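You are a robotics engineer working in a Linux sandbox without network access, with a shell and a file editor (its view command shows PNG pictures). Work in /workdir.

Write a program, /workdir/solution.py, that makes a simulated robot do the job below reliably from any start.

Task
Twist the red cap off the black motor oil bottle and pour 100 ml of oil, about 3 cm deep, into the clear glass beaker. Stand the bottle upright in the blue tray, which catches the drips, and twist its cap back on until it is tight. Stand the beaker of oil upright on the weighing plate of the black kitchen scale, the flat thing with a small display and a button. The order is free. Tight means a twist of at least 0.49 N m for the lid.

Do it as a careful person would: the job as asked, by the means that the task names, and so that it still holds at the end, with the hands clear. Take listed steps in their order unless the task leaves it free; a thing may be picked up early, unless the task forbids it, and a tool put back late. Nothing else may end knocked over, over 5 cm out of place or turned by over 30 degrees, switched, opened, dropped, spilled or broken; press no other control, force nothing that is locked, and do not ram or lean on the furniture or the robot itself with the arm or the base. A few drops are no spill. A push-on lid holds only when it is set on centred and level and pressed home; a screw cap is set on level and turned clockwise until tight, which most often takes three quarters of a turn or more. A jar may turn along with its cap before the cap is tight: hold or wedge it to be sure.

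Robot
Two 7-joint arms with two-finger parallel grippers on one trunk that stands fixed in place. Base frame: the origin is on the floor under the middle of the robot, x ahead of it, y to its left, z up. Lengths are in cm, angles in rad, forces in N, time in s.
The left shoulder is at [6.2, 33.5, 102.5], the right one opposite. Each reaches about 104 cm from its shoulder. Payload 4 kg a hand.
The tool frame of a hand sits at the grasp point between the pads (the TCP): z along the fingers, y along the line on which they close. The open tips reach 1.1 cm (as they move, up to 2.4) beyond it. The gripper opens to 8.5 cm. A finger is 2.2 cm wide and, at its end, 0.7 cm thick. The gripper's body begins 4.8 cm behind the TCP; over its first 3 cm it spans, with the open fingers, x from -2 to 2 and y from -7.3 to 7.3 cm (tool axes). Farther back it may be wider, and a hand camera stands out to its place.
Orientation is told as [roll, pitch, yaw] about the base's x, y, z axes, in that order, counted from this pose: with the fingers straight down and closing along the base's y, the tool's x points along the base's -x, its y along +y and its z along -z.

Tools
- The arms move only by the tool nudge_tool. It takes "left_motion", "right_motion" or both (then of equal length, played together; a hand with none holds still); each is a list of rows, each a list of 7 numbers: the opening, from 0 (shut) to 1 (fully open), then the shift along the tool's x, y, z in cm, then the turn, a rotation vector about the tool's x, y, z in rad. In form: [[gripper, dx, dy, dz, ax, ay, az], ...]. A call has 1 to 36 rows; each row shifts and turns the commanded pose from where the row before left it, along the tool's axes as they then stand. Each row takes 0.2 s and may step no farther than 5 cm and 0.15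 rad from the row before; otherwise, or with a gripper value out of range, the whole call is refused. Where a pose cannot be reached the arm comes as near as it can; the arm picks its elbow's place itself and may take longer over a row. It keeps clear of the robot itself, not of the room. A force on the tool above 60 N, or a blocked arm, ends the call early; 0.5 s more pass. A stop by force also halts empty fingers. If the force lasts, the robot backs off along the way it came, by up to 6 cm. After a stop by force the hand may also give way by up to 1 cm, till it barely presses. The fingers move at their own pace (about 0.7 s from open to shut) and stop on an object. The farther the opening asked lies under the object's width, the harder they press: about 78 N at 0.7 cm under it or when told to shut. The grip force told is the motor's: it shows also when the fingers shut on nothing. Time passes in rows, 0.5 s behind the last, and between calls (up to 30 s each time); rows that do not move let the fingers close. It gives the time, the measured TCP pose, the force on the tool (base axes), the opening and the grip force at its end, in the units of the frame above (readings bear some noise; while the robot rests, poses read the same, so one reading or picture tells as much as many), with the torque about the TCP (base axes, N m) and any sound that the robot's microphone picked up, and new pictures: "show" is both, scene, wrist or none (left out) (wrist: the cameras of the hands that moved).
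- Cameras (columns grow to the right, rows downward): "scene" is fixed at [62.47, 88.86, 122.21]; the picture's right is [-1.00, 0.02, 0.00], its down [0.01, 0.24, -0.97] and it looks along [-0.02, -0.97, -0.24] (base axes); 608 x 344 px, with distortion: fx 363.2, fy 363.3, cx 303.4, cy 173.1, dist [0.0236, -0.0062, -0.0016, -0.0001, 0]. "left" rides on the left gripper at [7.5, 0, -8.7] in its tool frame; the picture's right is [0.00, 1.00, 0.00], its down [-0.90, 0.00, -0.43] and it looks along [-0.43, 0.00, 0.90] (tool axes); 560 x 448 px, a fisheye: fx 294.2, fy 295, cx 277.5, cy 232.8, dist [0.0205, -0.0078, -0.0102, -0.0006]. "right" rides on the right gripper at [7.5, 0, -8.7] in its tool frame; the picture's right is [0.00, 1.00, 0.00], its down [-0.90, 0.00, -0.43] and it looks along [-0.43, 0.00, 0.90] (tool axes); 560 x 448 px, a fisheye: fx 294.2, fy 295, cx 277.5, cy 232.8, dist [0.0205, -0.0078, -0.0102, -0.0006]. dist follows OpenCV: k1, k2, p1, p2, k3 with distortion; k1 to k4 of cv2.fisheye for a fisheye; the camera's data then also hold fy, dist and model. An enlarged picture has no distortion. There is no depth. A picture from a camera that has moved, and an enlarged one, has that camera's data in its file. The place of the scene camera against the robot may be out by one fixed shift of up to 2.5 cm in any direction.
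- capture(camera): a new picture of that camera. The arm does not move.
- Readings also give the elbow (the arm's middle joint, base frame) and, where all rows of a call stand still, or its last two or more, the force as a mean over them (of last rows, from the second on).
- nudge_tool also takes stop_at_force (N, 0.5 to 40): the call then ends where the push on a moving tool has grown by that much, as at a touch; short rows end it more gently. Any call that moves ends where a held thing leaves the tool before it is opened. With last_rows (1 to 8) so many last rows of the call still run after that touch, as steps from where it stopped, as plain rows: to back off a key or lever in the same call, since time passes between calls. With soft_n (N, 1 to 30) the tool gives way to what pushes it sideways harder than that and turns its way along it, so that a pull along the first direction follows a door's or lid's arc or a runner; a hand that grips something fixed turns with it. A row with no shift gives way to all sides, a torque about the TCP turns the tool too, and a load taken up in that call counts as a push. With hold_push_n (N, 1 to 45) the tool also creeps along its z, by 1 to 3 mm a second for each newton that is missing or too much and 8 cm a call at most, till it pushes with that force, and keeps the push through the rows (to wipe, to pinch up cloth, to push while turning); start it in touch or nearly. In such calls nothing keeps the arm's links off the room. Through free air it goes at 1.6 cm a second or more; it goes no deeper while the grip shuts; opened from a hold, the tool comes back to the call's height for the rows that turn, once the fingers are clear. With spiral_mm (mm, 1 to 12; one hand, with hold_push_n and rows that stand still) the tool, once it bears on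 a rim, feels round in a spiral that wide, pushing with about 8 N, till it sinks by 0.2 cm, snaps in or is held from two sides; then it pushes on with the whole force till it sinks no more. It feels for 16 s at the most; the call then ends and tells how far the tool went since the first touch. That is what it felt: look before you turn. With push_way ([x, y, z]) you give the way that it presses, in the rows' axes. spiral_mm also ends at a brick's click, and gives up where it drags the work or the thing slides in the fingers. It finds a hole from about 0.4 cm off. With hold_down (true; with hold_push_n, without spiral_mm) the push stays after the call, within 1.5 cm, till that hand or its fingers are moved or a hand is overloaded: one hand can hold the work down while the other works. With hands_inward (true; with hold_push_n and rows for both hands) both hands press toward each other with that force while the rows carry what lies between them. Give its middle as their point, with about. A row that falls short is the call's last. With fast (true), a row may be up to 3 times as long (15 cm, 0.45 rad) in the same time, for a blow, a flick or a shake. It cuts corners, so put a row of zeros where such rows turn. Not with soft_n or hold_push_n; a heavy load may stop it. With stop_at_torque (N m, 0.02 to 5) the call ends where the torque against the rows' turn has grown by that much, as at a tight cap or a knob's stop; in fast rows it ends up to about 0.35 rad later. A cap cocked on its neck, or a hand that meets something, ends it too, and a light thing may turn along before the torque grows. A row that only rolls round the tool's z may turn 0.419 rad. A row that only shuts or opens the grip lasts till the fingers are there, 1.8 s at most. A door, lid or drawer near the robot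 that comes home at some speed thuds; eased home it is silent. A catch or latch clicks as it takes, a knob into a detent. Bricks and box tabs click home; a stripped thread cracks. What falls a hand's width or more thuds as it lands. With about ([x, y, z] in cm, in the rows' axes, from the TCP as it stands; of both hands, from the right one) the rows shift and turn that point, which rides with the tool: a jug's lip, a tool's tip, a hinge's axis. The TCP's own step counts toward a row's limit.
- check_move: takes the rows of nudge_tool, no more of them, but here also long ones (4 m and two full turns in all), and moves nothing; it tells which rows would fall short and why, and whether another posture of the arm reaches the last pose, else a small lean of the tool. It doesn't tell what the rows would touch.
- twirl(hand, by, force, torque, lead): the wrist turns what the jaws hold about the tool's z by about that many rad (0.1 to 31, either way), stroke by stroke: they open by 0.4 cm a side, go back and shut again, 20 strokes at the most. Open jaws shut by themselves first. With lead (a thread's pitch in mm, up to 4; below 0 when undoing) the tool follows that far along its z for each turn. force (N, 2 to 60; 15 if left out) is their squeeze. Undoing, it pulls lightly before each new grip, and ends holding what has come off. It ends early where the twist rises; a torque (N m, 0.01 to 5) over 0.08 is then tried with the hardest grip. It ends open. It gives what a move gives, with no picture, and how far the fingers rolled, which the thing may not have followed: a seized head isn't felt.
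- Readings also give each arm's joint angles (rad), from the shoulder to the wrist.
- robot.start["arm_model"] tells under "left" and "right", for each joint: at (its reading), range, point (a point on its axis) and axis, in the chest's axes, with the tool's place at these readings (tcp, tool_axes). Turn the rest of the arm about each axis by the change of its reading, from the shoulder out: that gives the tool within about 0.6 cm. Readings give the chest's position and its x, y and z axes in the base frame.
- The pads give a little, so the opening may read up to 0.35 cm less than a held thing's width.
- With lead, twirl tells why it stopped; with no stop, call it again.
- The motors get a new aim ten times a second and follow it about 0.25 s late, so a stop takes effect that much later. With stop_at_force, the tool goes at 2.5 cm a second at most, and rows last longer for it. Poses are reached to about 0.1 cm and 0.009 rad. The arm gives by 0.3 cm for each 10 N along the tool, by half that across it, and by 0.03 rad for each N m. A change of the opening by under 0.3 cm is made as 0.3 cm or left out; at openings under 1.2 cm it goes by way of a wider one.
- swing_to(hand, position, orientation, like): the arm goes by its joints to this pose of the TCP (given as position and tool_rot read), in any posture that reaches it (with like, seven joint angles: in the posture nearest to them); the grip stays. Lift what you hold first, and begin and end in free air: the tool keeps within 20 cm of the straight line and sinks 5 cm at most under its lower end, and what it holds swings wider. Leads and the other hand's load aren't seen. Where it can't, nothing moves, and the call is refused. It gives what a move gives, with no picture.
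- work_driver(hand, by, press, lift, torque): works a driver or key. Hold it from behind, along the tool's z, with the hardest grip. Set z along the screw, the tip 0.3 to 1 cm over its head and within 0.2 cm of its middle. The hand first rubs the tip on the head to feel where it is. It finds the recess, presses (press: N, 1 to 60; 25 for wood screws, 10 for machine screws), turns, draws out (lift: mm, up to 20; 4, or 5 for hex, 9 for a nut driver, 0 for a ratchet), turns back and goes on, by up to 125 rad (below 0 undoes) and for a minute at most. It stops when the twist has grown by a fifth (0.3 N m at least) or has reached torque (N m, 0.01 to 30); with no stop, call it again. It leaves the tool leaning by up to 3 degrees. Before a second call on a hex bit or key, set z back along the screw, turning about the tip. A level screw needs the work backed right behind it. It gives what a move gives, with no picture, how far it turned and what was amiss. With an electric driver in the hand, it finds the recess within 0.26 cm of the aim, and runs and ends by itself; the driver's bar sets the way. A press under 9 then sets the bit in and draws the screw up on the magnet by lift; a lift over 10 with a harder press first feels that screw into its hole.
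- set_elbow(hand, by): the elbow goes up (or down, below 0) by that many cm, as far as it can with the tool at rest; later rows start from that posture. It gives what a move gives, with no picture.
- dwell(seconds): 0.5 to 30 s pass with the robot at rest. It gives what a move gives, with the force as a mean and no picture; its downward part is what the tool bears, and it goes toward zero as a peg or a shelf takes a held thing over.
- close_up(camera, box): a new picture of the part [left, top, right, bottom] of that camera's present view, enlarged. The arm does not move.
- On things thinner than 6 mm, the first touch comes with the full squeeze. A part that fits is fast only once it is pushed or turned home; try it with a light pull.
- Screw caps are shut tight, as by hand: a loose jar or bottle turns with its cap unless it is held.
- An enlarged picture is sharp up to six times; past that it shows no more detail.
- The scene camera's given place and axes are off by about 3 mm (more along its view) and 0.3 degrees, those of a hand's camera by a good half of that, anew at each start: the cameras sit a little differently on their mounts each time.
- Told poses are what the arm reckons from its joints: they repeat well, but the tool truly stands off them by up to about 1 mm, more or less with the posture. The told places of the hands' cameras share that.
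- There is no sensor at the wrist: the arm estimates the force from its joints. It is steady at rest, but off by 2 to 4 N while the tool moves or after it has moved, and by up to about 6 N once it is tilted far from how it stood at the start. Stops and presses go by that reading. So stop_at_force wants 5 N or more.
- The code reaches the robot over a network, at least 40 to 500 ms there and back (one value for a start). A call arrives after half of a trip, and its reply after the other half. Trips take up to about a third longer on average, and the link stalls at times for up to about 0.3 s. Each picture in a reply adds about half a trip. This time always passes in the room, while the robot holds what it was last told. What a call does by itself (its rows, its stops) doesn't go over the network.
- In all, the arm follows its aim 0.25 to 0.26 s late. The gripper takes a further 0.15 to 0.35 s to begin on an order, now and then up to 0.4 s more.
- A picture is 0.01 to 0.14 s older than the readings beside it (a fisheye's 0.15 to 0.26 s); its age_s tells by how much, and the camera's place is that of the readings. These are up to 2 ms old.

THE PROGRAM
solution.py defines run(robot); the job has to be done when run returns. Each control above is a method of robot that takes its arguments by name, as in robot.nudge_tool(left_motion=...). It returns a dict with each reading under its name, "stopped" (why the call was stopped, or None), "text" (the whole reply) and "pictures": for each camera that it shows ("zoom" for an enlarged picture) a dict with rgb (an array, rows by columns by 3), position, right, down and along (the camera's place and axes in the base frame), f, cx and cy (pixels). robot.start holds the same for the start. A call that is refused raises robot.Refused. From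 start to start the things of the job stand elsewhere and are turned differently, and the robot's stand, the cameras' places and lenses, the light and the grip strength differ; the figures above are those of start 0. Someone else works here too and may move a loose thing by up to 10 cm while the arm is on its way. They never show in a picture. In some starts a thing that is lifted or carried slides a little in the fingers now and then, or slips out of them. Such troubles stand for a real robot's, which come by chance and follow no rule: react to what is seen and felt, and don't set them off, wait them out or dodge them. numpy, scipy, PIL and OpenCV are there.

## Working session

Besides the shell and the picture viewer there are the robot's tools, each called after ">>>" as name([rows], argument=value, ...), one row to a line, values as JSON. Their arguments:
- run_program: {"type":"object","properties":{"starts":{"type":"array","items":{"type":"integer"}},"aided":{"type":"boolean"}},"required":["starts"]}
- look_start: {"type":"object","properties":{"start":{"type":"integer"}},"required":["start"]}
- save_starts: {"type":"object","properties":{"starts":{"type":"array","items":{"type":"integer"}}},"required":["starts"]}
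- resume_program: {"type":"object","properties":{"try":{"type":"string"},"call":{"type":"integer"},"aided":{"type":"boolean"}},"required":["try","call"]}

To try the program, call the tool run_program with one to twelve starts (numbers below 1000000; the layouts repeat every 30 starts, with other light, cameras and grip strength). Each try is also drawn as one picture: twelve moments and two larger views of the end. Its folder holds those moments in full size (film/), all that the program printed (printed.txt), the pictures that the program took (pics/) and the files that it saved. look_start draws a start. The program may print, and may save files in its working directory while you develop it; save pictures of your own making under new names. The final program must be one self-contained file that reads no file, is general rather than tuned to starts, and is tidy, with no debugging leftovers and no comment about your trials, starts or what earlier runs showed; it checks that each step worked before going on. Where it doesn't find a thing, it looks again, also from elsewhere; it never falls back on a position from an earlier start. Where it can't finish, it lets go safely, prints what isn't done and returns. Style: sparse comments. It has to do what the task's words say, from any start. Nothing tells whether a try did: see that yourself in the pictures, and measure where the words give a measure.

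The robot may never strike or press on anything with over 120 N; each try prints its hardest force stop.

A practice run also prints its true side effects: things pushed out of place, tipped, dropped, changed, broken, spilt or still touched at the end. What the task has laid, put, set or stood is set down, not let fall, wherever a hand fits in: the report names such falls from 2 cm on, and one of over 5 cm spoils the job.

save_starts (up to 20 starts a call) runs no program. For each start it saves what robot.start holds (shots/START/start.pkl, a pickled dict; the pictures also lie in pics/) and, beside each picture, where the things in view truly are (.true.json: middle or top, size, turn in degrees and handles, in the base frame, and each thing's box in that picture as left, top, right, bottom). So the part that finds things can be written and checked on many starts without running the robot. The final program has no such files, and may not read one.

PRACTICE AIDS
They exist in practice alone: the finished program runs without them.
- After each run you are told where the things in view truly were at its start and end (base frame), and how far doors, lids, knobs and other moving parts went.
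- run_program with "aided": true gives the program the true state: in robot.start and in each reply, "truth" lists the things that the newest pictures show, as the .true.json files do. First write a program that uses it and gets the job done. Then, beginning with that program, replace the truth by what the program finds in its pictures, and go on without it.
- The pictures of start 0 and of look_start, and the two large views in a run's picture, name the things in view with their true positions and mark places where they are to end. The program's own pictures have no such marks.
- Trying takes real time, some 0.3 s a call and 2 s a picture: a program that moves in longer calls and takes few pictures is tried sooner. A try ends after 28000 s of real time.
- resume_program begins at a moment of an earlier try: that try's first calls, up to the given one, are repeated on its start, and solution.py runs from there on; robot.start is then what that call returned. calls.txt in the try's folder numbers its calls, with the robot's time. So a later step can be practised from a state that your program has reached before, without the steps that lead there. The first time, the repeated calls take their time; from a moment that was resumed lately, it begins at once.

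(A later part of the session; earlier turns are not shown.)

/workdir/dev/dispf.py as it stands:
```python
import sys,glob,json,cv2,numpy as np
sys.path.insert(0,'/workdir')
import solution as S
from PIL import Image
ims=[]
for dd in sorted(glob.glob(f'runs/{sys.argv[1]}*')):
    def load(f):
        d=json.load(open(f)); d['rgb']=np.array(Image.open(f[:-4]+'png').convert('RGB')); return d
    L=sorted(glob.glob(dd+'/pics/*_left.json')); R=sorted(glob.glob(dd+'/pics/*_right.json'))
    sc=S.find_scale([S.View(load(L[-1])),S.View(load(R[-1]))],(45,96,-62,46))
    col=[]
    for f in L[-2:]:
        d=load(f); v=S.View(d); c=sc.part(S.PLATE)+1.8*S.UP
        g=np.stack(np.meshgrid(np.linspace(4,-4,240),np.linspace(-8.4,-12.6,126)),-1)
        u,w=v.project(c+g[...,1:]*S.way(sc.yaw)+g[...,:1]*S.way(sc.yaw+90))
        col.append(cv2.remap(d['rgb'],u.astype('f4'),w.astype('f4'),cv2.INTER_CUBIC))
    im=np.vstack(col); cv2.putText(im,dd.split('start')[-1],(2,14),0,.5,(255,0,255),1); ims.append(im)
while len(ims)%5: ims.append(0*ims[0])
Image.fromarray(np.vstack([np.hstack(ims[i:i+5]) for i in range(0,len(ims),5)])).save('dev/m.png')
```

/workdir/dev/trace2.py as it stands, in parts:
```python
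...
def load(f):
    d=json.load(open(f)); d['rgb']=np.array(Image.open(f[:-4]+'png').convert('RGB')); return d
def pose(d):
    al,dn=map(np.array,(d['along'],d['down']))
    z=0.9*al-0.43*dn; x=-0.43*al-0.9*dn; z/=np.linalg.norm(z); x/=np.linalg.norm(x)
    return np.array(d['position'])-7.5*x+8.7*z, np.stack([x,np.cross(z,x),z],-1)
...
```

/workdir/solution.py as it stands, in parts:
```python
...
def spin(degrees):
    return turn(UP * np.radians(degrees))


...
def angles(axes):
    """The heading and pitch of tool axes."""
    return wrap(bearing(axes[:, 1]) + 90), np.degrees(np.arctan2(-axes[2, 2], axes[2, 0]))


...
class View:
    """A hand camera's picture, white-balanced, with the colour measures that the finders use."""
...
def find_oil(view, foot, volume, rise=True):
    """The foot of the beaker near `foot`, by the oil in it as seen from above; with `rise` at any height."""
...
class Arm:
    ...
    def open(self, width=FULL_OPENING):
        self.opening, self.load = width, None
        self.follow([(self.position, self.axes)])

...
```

>>> run_program(starts=[1200,2343,31415,4448,50051,6614,77777,8899,90022,654328])

```text
start 1200: the program ran to its end; ended at 476 s after 327 calls; force stops 0; side effects: none; picture: runs/051_start1200/film.png
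truly, at the start (base frame, cm): motor oil bottle middle [70.5, -3.1, 96.1], turned -178.0 degrees; lab beaker middle [60.2, 7.7, 89.7], turned 157.0 degrees; bolt tray top [69.9, -37.9, 85.4], turned -148.0 degrees; kitchen scale pan top [81.8, 30.4, 86.8], turned -90.0 degrees; lid middle [70.5, -3.1, 106.5], turned -178.0 degrees
truly, at the end (base frame, cm): motor oil bottle middle [70.0, -37.8, 96.7], turned -148.0 degrees; lab beaker middle [82.1, 30.7, 91.5], turned -180.0 degrees; bolt tray top [69.9, -37.9, 85.4], turned -148.0 degrees; kitchen scale pan top [81.8, 30.4, 86.8], turned -90.0 degrees; lid middle [69.9, -37.8, 107.1], turned -108.0 degrees
truly, parts that move: kitchen scale tare button slides from 0 (shut) to 2 (open) mm: -0 at the start, -0 to -0 on the way, -0 at the end; vice jaw slides from 0 (shut) to 80 (open) mm: 0 at the start, 0 to 0 on the way, 0 at the end; vice screw bar turns from 0 (shut) to 200 (open) degrees: 0 at the start, 0 to 0 on the way, 0 at the end

start 2343: the program ran to its end; ended at 495 s after 328 calls; force stops 0; side effects: none; picture: runs/051_start2343/film.png
truly, at the start (base frame, cm): motor oil bottle middle [66.2, -14.5, 96.1], turned 14.0 degrees; lab beaker middle [69.4, -1.6, 89.7], turned 108.0 degrees; bolt tray top [54.0, -37.0, 85.2], turned -44.0 degrees; kitchen scale pan top [72.1, 24.0, 86.8], turned -90.0 degrees; lid middle [66.2, -14.5, 106.5], turned 14.0 degrees; blue bolt tray middle [54.0, -37.0, 87.0], turned -44.0 degrees; kitchen scale tare button middle [61.7, 18.5, 86.9], slid to -0.0 (shut 0.0, open 0.2)
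truly, at the end (base frame, cm): motor oil bottle middle [54.2, -36.7, 96.5], turned 138.0 degrees; lab beaker middle [72.2, 24.1, 91.5], turned 129.0 degrees; bolt tray top [54.0, -37.0, 85.2], turned -44.0 degrees; kitchen scale pan top [72.1, 24.0, 86.8], turned -90.0 degrees; lid middle [54.2, -36.7, 106.9], turned 115.0 degrees
truly, parts that move: kitchen scale tare button slides from 0 (shut) to 2 (open) mm: -0 at the start, -0 to -0 on the way, -0 at the end; vice jaw slides from 0 (shut) to 80 (open) mm: 0 at the start, 0 to 0 on the way, 0 at the end; vice screw bar turns from 0 (shut) to 200 (open) degrees: 0 at the start, 0 to 0 on the way, 0 at the end

start 31415: the program ran to its end; ended at 492 s after 345 calls; force stops 0; side effects: none; picture: runs/051_start31415/film.png
truly, at the start (base frame, cm): motor oil bottle middle [51.6, -12.4, 96.1], turned -129.0 degrees; lab beaker middle [52.9, 4.2, 89.7], turned 9.0 degrees; bolt tray top [59.0, -37.4, 85.2], turned -165.0 degrees; kitchen scale pan top [60.4, 24.0, 86.8], turned -90.0 degrees; lid middle [51.6, -12.4, 106.5], turned -129.0 degrees; kitchen scale tare button middle [50.0, 18.5, 86.9], slid to -0.0 (shut 0.0, open 0.2); kitchen scale middle [58.6, 24.0, 85.9], turned -90.0 degrees; vice jaw middle [41.5, 50.0, 92.0], slid to 0.0 (shut 0.0, open 8.0)
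truly, at the end (base frame, cm): motor oil bottle middle [58.7, -36.9, 96.5], turned -164.0 degrees; lab beaker middle [60.3, 24.0, 91.5], turned 36.0 degrees; bolt tray top [59.0, -37.4, 85.2], turned -165.0 degrees; kitchen scale pan top [60.4, 24.0, 86.8], turned -90.0 degrees; lid middle [58.7, -36.9, 106.9], turned -166.0 degrees
truly, parts that move: kitchen scale tare button slides from 0 (shut) to 2 (open) mm: -0 at the start, -0 to -0 on the way, -0 at the end; vice jaw slides from 0 (shut) to 80 (open) mm: 0 at the start, 0 to 0 on the way, 0 at the end; vice screw bar turns from 0 (shut) to 200 (open) degrees: 0 at the start, 0 to 0 on the way, 0 at the end

start 4448: the program ran to its end; ended at 415 s after 346 calls; force stops 0; side effects: none; picture: runs/051_start4448/film.png
truly, at the start (base frame, cm): motor oil bottle middle [55.1, -11.5, 96.1], turned -77.0 degrees; lab beaker middle [58.4, 18.5, 89.7], turned -92.0 degrees; bolt tray top [63.7, -32.2, 85.2], turned 87.0 degrees; kitchen scale pan top [72.0, 34.0, 86.8], turned -90.0 degrees; lid middle [55.1, -11.5, 106.5], turned -77.0 degrees; kitchen scale tare button middle [61.6, 28.5, 86.9], slid to -0.0 (shut 0.0, open 0.2)
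truly, at the end (base frame, cm): motor oil bottle middle [63.9, -32.5, 96.5], turned 87.0 degrees; lab beaker middle [71.8, 34.4, 91.5], turned -74.0 degrees; bolt tray top [63.7, -32.2, 85.2], turned 87.0 degrees; kitchen scale pan top [72.0, 34.0, 86.8], turned -90.0 degrees; lid middle [63.9, -32.4, 107.0], turned 79.0 degrees
truly, parts that move: kitchen scale tare button slides from 0 (shut) to 2 (open) mm: -0 at the start, -0 to -0 on the way, -0 at the end; vice jaw slides from 0 (shut) to 80 (open) mm: 0 at the start, 0 to 0 on the way, 0 at the end; vice screw bar turns from 0 (shut) to 200 (open) degrees: 0 at the start, 0 to 0 on the way, 0 at the end

start 50051: the program ran to its end; ended at 478 s after 329 calls; force stops 0; side effects: none; picture: runs/051_start50051/film.png
truly, at the start (base frame, cm): motor oil bottle middle [50.4, -5.7, 96.1], turned -96.0 degrees; lab beaker middle [48.9, 23.3, 89.7], turned -93.0 degrees; bolt tray top [62.1, -41.8, 85.2], turned 150.0 degrees; kitchen scale pan top [67.5, 29.0, 86.8], turned -90.0 degrees; lid middle [50.4, -5.7, 106.5], turned -96.0 degrees; kitchen scale tare button middle [57.1, 23.5, 86.9], slid to -0.0 (shut 0.0, open 0.2)
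truly, at the end (base frame, cm): motor oil bottle middle [62.0, -41.8, 96.5], turned 147.0 degrees; lab beaker middle [67.4, 29.7, 91.5], turned -108.0 degrees; bolt tray top [62.1, -41.8, 85.2], turned 150.0 degrees; kitchen scale pan top [67.5, 29.0, 86.8], turned -90.0 degrees; lid middle [62.0, -41.8, 107.0], turned 147.0 degrees
truly, parts that move: kitchen scale tare button slides from 0 (shut) to 2 (open) mm: -0 at the start, -0 to -0 on the way, -0 at the end; vice jaw slides from 0 (shut) to 80 (open) mm: 0 at the start, 0 to 0 on the way, 0 at the end; vice screw bar turns from 0 (shut) to 200 (open) degrees: 0 at the start, 0 to 0 on the way, 0 at the end

start 6614: the program ran to its end; ended at 457 s after 339 calls; force stops 0; side effects: none; picture: runs/051_start6614/film.png
truly, at the start (base frame, cm): motor oil bottle middle [66.0, -18.2, 96.1], turned 174.0 degrees; lab beaker middle [48.5, 13.2, 89.7], turned 27.0 degrees; bolt tray top [52.4, -45.5, 85.2], turned 91.0 degrees; kitchen scale pan top [71.8, 29.0, 86.8], turned -90.0 degrees; lid middle [66.0, -18.2, 106.5], turned 174.0 degrees; blue bolt tray middle [52.4, -45.5, 87.0], turned 91.0 degrees; kitchen scale tare button middle [61.4, 23.5, 86.9], slid to -0.0 (shut 0.0, open 0.2)
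truly, at the end (base frame, cm): motor oil bottle middle [52.5, -45.5, 96.5], turned -88.0 degrees; lab beaker middle [71.4, 29.1, 91.5], turned 49.0 degrees; bolt tray top [52.4, -45.5, 85.2], turned 91.0 degrees; kitchen scale pan top [71.8, 29.0, 86.8], turned -90.0 degrees; lid middle [52.5, -45.5, 106.9], turned -110.0 degrees
truly, parts that move: kitchen scale tare button slides from 0 (shut) to 2 (open) mm: -0 at the start, -0 to -0 on the way, -0 at the end; vice jaw slides from 0 (shut) to 80 (open) mm: 0 at the start, 0 to 0 on the way, 0 at the end; vice screw bar turns from 0 (shut) to 200 (open) degrees: 0 at the start, 0 to 0 on the way, 0 at the end

start 77777: the program ran to its end; ended at 395 s after 335 calls; force stops 0; side effects: none; picture: runs/051_start77777/film.png
truly, at the start (base frame, cm): motor oil bottle middle [56.4, 1.8, 96.1], turned -20.0 degrees; lab beaker middle [62.7, 12.6, 89.7], turned 8.0 degrees; bolt tray top [53.5, -36.5, 85.2], turned 78.0 degrees; kitchen scale pan top [73.7, 34.0, 86.8], turned -90.0 degrees; lid middle [56.4, 1.8, 106.5], turned -20.0 degrees; kitchen scale tare button middle [63.3, 28.5, 86.9], slid to -0.0 (shut 0.0, open 0.2)
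truly, at the end (base frame, cm): motor oil bottle middle [53.6, -36.6, 96.5], turned 79.0 degrees; lab beaker middle [73.3, 34.1, 91.5], turned 29.0 degrees; kitchen scale pan top [73.7, 34.0, 86.8], turned -90.0 degrees; lid middle [53.6, -36.6, 106.9], turned 53.0 degrees
truly, parts that move: kitchen scale tare button slides from 0 (shut) to 2 (open) mm: -0 at the start, -0 to -0 on the way, -0 at the end; vice jaw slides from 0 (shut) to 80 (open) mm: 0 at the start, 0 to 0 on the way, 0 at the end; vice screw bar turns from 0 (shut) to 200 (open) degrees: 0 at the start, 0 to 0 on the way, 0 at the end

start 8899: the program ran to its end; ended at 405 s after 344 calls; force stops 0; side effects: none; picture: runs/051_start8899/film.png
truly, at the start (base frame, cm): motor oil bottle middle [57.1, -0.7, 96.1], turned -27.0 degrees; lab beaker middle [59.8, 16.7, 89.7], turned 132.0 degrees; bolt tray top [68.8, -46.6, 85.2], turned 106.0 degrees; kitchen scale pan top [81.8, 31.1, 86.8], turned -90.0 degrees; lid middle [57.1, -0.7, 106.5], turned -27.0 degrees
truly, at the end (base frame, cm): motor oil bottle middle [68.5, -46.5, 96.5], turned -74.0 degrees; lab beaker middle [81.8, 31.3, 91.5], turned 148.0 degrees; bolt tray top [68.8, -46.6, 85.2], turned 106.0 degrees; kitchen scale pan top [81.8, 31.1, 86.8], turned -90.0 degrees; lid middle [68.5, -46.6, 106.9], turned -81.0 degrees
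truly, parts that move: kitchen scale tare button slides from 0 (shut) to 2 (open) mm: -0 at the start, -0 to -0 on the way, -0 at the end; vice jaw slides from 0 (shut) to 80 (open) mm: 0 at the start, 0 to 0 on the way, 0 at the end; vice screw bar turns from 0 (shut) to 200 (open) degrees: 0 at the start, 0 to 0 on the way, 0 at the end

start 90022: the program ran to its end; ended at 411 s after 339 calls; force stops 0; side effects: none; picture: runs/051_start90022/film.png
truly, at the start (base frame, cm): motor oil bottle middle [61.0, -4.1, 96.1], turned 161.0 degrees; lab beaker middle [48.7, 18.0, 89.7], turned 159.0 degrees; bolt tray top [58.3, -18.7, 85.2], turned -178.0 degrees; kitchen scale pan top [71.8, 30.3, 86.8], turned -90.0 degrees; lid middle [61.0, -4.1, 106.5], turned 161.0 degrees; blue bolt tray middle [58.3, -18.7, 87.0], turned -178.0 degrees; kitchen scale tare button middle [61.4, 24.8, 86.9], slid to -0.0 (shut 0.0, open 0.2)
truly, at the end (base frame, cm): motor oil bottle middle [58.3, -18.5, 96.5], turned -176.0 degrees; lab beaker middle [72.1, 30.5, 91.5], turned -168.0 degrees; bolt tray top [58.3, -18.7, 85.2], turned -178.0 degrees; kitchen scale pan top [71.8, 30.3, 86.8], turned -90.0 degrees; lid middle [58.3, -18.5, 106.9], turned 51.0 degrees
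truly, parts that move: kitchen scale tare button slides from 0 (shut) to 2 (open) mm: -0 at the start, -0 to -0 on the way, -0 at the end; vice jaw slides from 0 (shut) to 80 (open) mm: 0 at the start, 0 to 0 on the way, 0 at the end; vice screw bar turns from 0 (shut) to 200 (open) degrees: 0 at the start, 0 to 0 on the way, 0 at the end

start 654328: the program ran to its end; ended at 426 s after 341 calls; force stops 0; side effects: none; picture: runs/051_start654328/film.png
truly, at the start (base frame, cm): motor oil bottle middle [67.0, -2.7, 96.1], turned -22.0 degrees; lab beaker middle [60.1, 11.5, 89.7], turned 167.0 degrees; bolt tray top [61.2, -22.4, 85.2], turned 92.0 degrees; kitchen scale pan top [69.3, 34.0, 86.8], turned -90.0 degrees; lid middle [67.0, -2.7, 106.5], turned -22.0 degrees; kitchen scale tare button middle [58.9, 28.5, 86.9], slid to -0.0 (shut 0.0, open 0.2); blue bolt tray middle [61.2, -22.4, 87.0], turned 92.0 degrees
truly, at the end (base frame, cm): motor oil bottle middle [61.3, -22.7, 96.5], turned 93.0 degrees; lab beaker middle [69.9, 34.2, 91.5], turned -168.0 degrees; bolt tray top [61.2, -22.4, 85.2], turned 92.0 degrees; kitchen scale pan top [69.3, 34.0, 86.8], turned -90.0 degrees; lid middle [61.3, -22.7, 106.9], turned 97.0 degrees
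truly, parts that move: kitchen scale tare button slides from 0 (shut) to 2 (open) mm: -0 at the start, -0 to -0 on the way, -0 at the end; vice jaw slides from 0 (shut) to 80 (open) mm: 0 at the start, 0 to 0 on the way, 0 at the end; vice screw bar turns from 0 (shut) to 200 (open) degrees: 0 at the start, 0 to 0 on the way, 0 at the end
```

```bash
cd /workdir; md5sum solution.py; cat runs/051*/printed.txt | wc -c; python3 dev/trace.py 051; python3 dev/dispf.py 051; python3 - <<'E'
import glob,cv2,numpy as np
from PIL import Image
ims=[]
for dd in sorted(glob.glob('runs/051*')):
    im=np.array(Image.open(dd+'/film.png').convert('RGB'))[400:590,960:1280].copy()
    cv2.putText(im,dd.split('start')[-1],(200,22),0,.6,(255,0,255),2); ims.append(im)
ends=np.vstack([np.hstack(ims[:5]),np.hstack(ims[5:])])
d=np.array(Image.open('dev/m.png')); d=np.vstack([d[:126],d[252:378]])
d=cv2.resize(d,(1600,int(d.shape[0]*1600/1200)))
Image.fromarray(np.vstack([ends,d])).save('dev/m.png')
E
```

```text
de21e10f9b2dd17562dc96c5cca17f48  solution.py
0
00 @k6h2C9h3cbWh3tp2Wp31t2h6bh3C8@k6@2b8@ | oil [88, 92, 98, 97]
43 @k5h2C9h3cbWh4tp2Wp29t2h7bh3C9@k6@2b7@ | oil [91, 93, 98, 94]
15 @k4h2C9h3cbWh2tp2Wp32t2h5bh3C9@k5@2b3@b7@ | oil [100, 101, 105, 102]
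48 @k7h2C8h3cbWh2tp2Wp39t2h5bh3C8@k7@2b8@ | oil [98, 101, 107, 102]
51 @k6h2C8h3cbWh2tp2Wp32t2h5bh3C8@k8@2b10@ | oil [88, 91, 100, 98]
28 @k6h2C9h3cbWh3tp2Wp34t2h6bh3C9@k5@2b8@ | oil [98, 102, 105, 102]
14 @k7h2C9h3cbWh2tp2Wp34t2h5bh3C8@k7@2b9@ | oil [98, 101, 102, 99]
77 @k5h2C9h3cbWh3tp2Wp33t2h6bh3C9@k6@2b7@ | oil [87, 91, 96, 93]
99 @k4h2C8h3cbWh2tp2Wp40t2h5bh3C8@k8@2b8@ | oil [98, 101, 107, 104]
22 @k5h2C8h3cbWh2tp2Wp36t2h5bh3C9@k6@2b10@ | oil [90, 91, 97, 95]
```

View /workdir/dev/m.png

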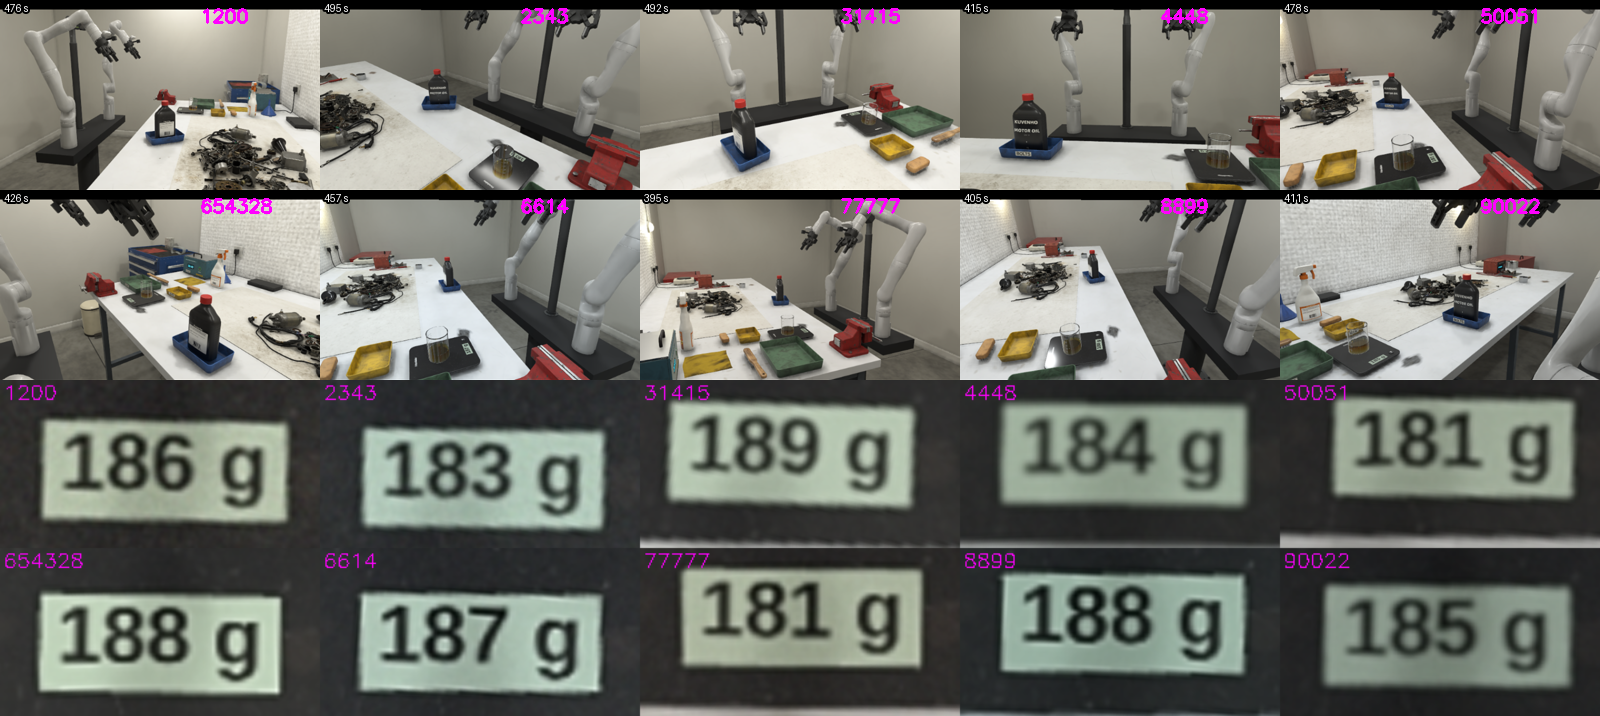

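```bash
cd /workdir && python3 - <<'E'
src=open('dev/trace2.py').read().split("print('28")[0]
exec(src)
for f in sorted(glob.glob('runs/051_start31415/pics/*_left.json'))[-12:-1]:
    d=load(f); p,R=pose(d); h=S.angles(R)[0]; m=S.find_oil(S.View(d),p-7.3*S.UP,102)
    print(f.split('/')[-1][:3],'tcp',p,'foot rel',None if m is None else S.spin(-h)@(m-p),'foot z',None if m is None else round(m[2],1))
E
cmp solution.py runs/051_start31415/solution.py && echo same; head -14 solution.py; tail -18 solution.py
```

```text
340 tcp [49.2  6.9 98.9] foot rel [  4.8   0.  -13.2] foot z 85.7
344 tcp [53.5  4.5 92.4] foot rel [-0.   0.1 -6.8] foot z 85.6
347 tcp [55.6 10.5 95.4] foot rel [  0.1   0.1 -10. ] foot z 85.4
356 tcp [ 36.1  26.  130. ] foot rel None foot z None
361 tcp [51.5 11.7 98.8] foot rel [  4.8  -0.1 -13.4] foot z 85.4
366 tcp [55.8  9.6 92.2] foot rel [ 0.1  0.1 -6.8] foot z 85.4
368 tcp [56.7 12.2 95.1] foot rel [ 0.1  0.2 -6.8] foot z 88.2
370 tcp [57.4 14.8 95.1] foot rel [ 0.1  0.1 -6.9] foot z 88.3
372 tcp [58.8 19.  95.2] foot rel [ 0.1  0.1 -7.1] foot z 88.1
374 tcp [60.5 24.2 95.4] foot rel [ 0.1  0.1 -6.6] foot z 88.8
378 tcp [ 56.   25.  100.5] foot rel [  4.6   0.1 -13.7] foot z 86.8
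same
"""Pours 100 ml of motor oil into the beaker, recaps the bottle, and stands both in their places.

The right hand carries and pours the bottle; the left works the cap, watches the oil and carries
the beaker. Lengths are in cm; headings, pitches, yaws and tilts are in degrees.
"""
import itertools
from contextlib import suppress
from dataclasses import dataclass, replace

import cv2
import numpy as np
from scipy.ndimage import gaussian_filter, map_coordinates
from scipy.optimize import minimize
from scipy.spatial.transform import Rotation


def run(robot):
    job = Job(robot)
    trouble = job.attempt(job.look_round)
    if trouble:
        print(f"Nothing is done: {trouble}.")
        return
    for step, purpose in (
            (job.open_bottle, "taking the cap off"),
            (job.pour, "pouring 100 ml into the beaker"),
            (job.close_bottle, "twisting the cap on tight"),
            (job.bottle_to_tray, "standing the bottle in the tray"),
            (job.beaker_to_scale, "standing the beaker on the scale"),
            (job.clear_hands, "drawing the hands back")):
        trouble = job.attempt(step)
        if trouble:
            print(f"Not done: {purpose} ({trouble}).")
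```

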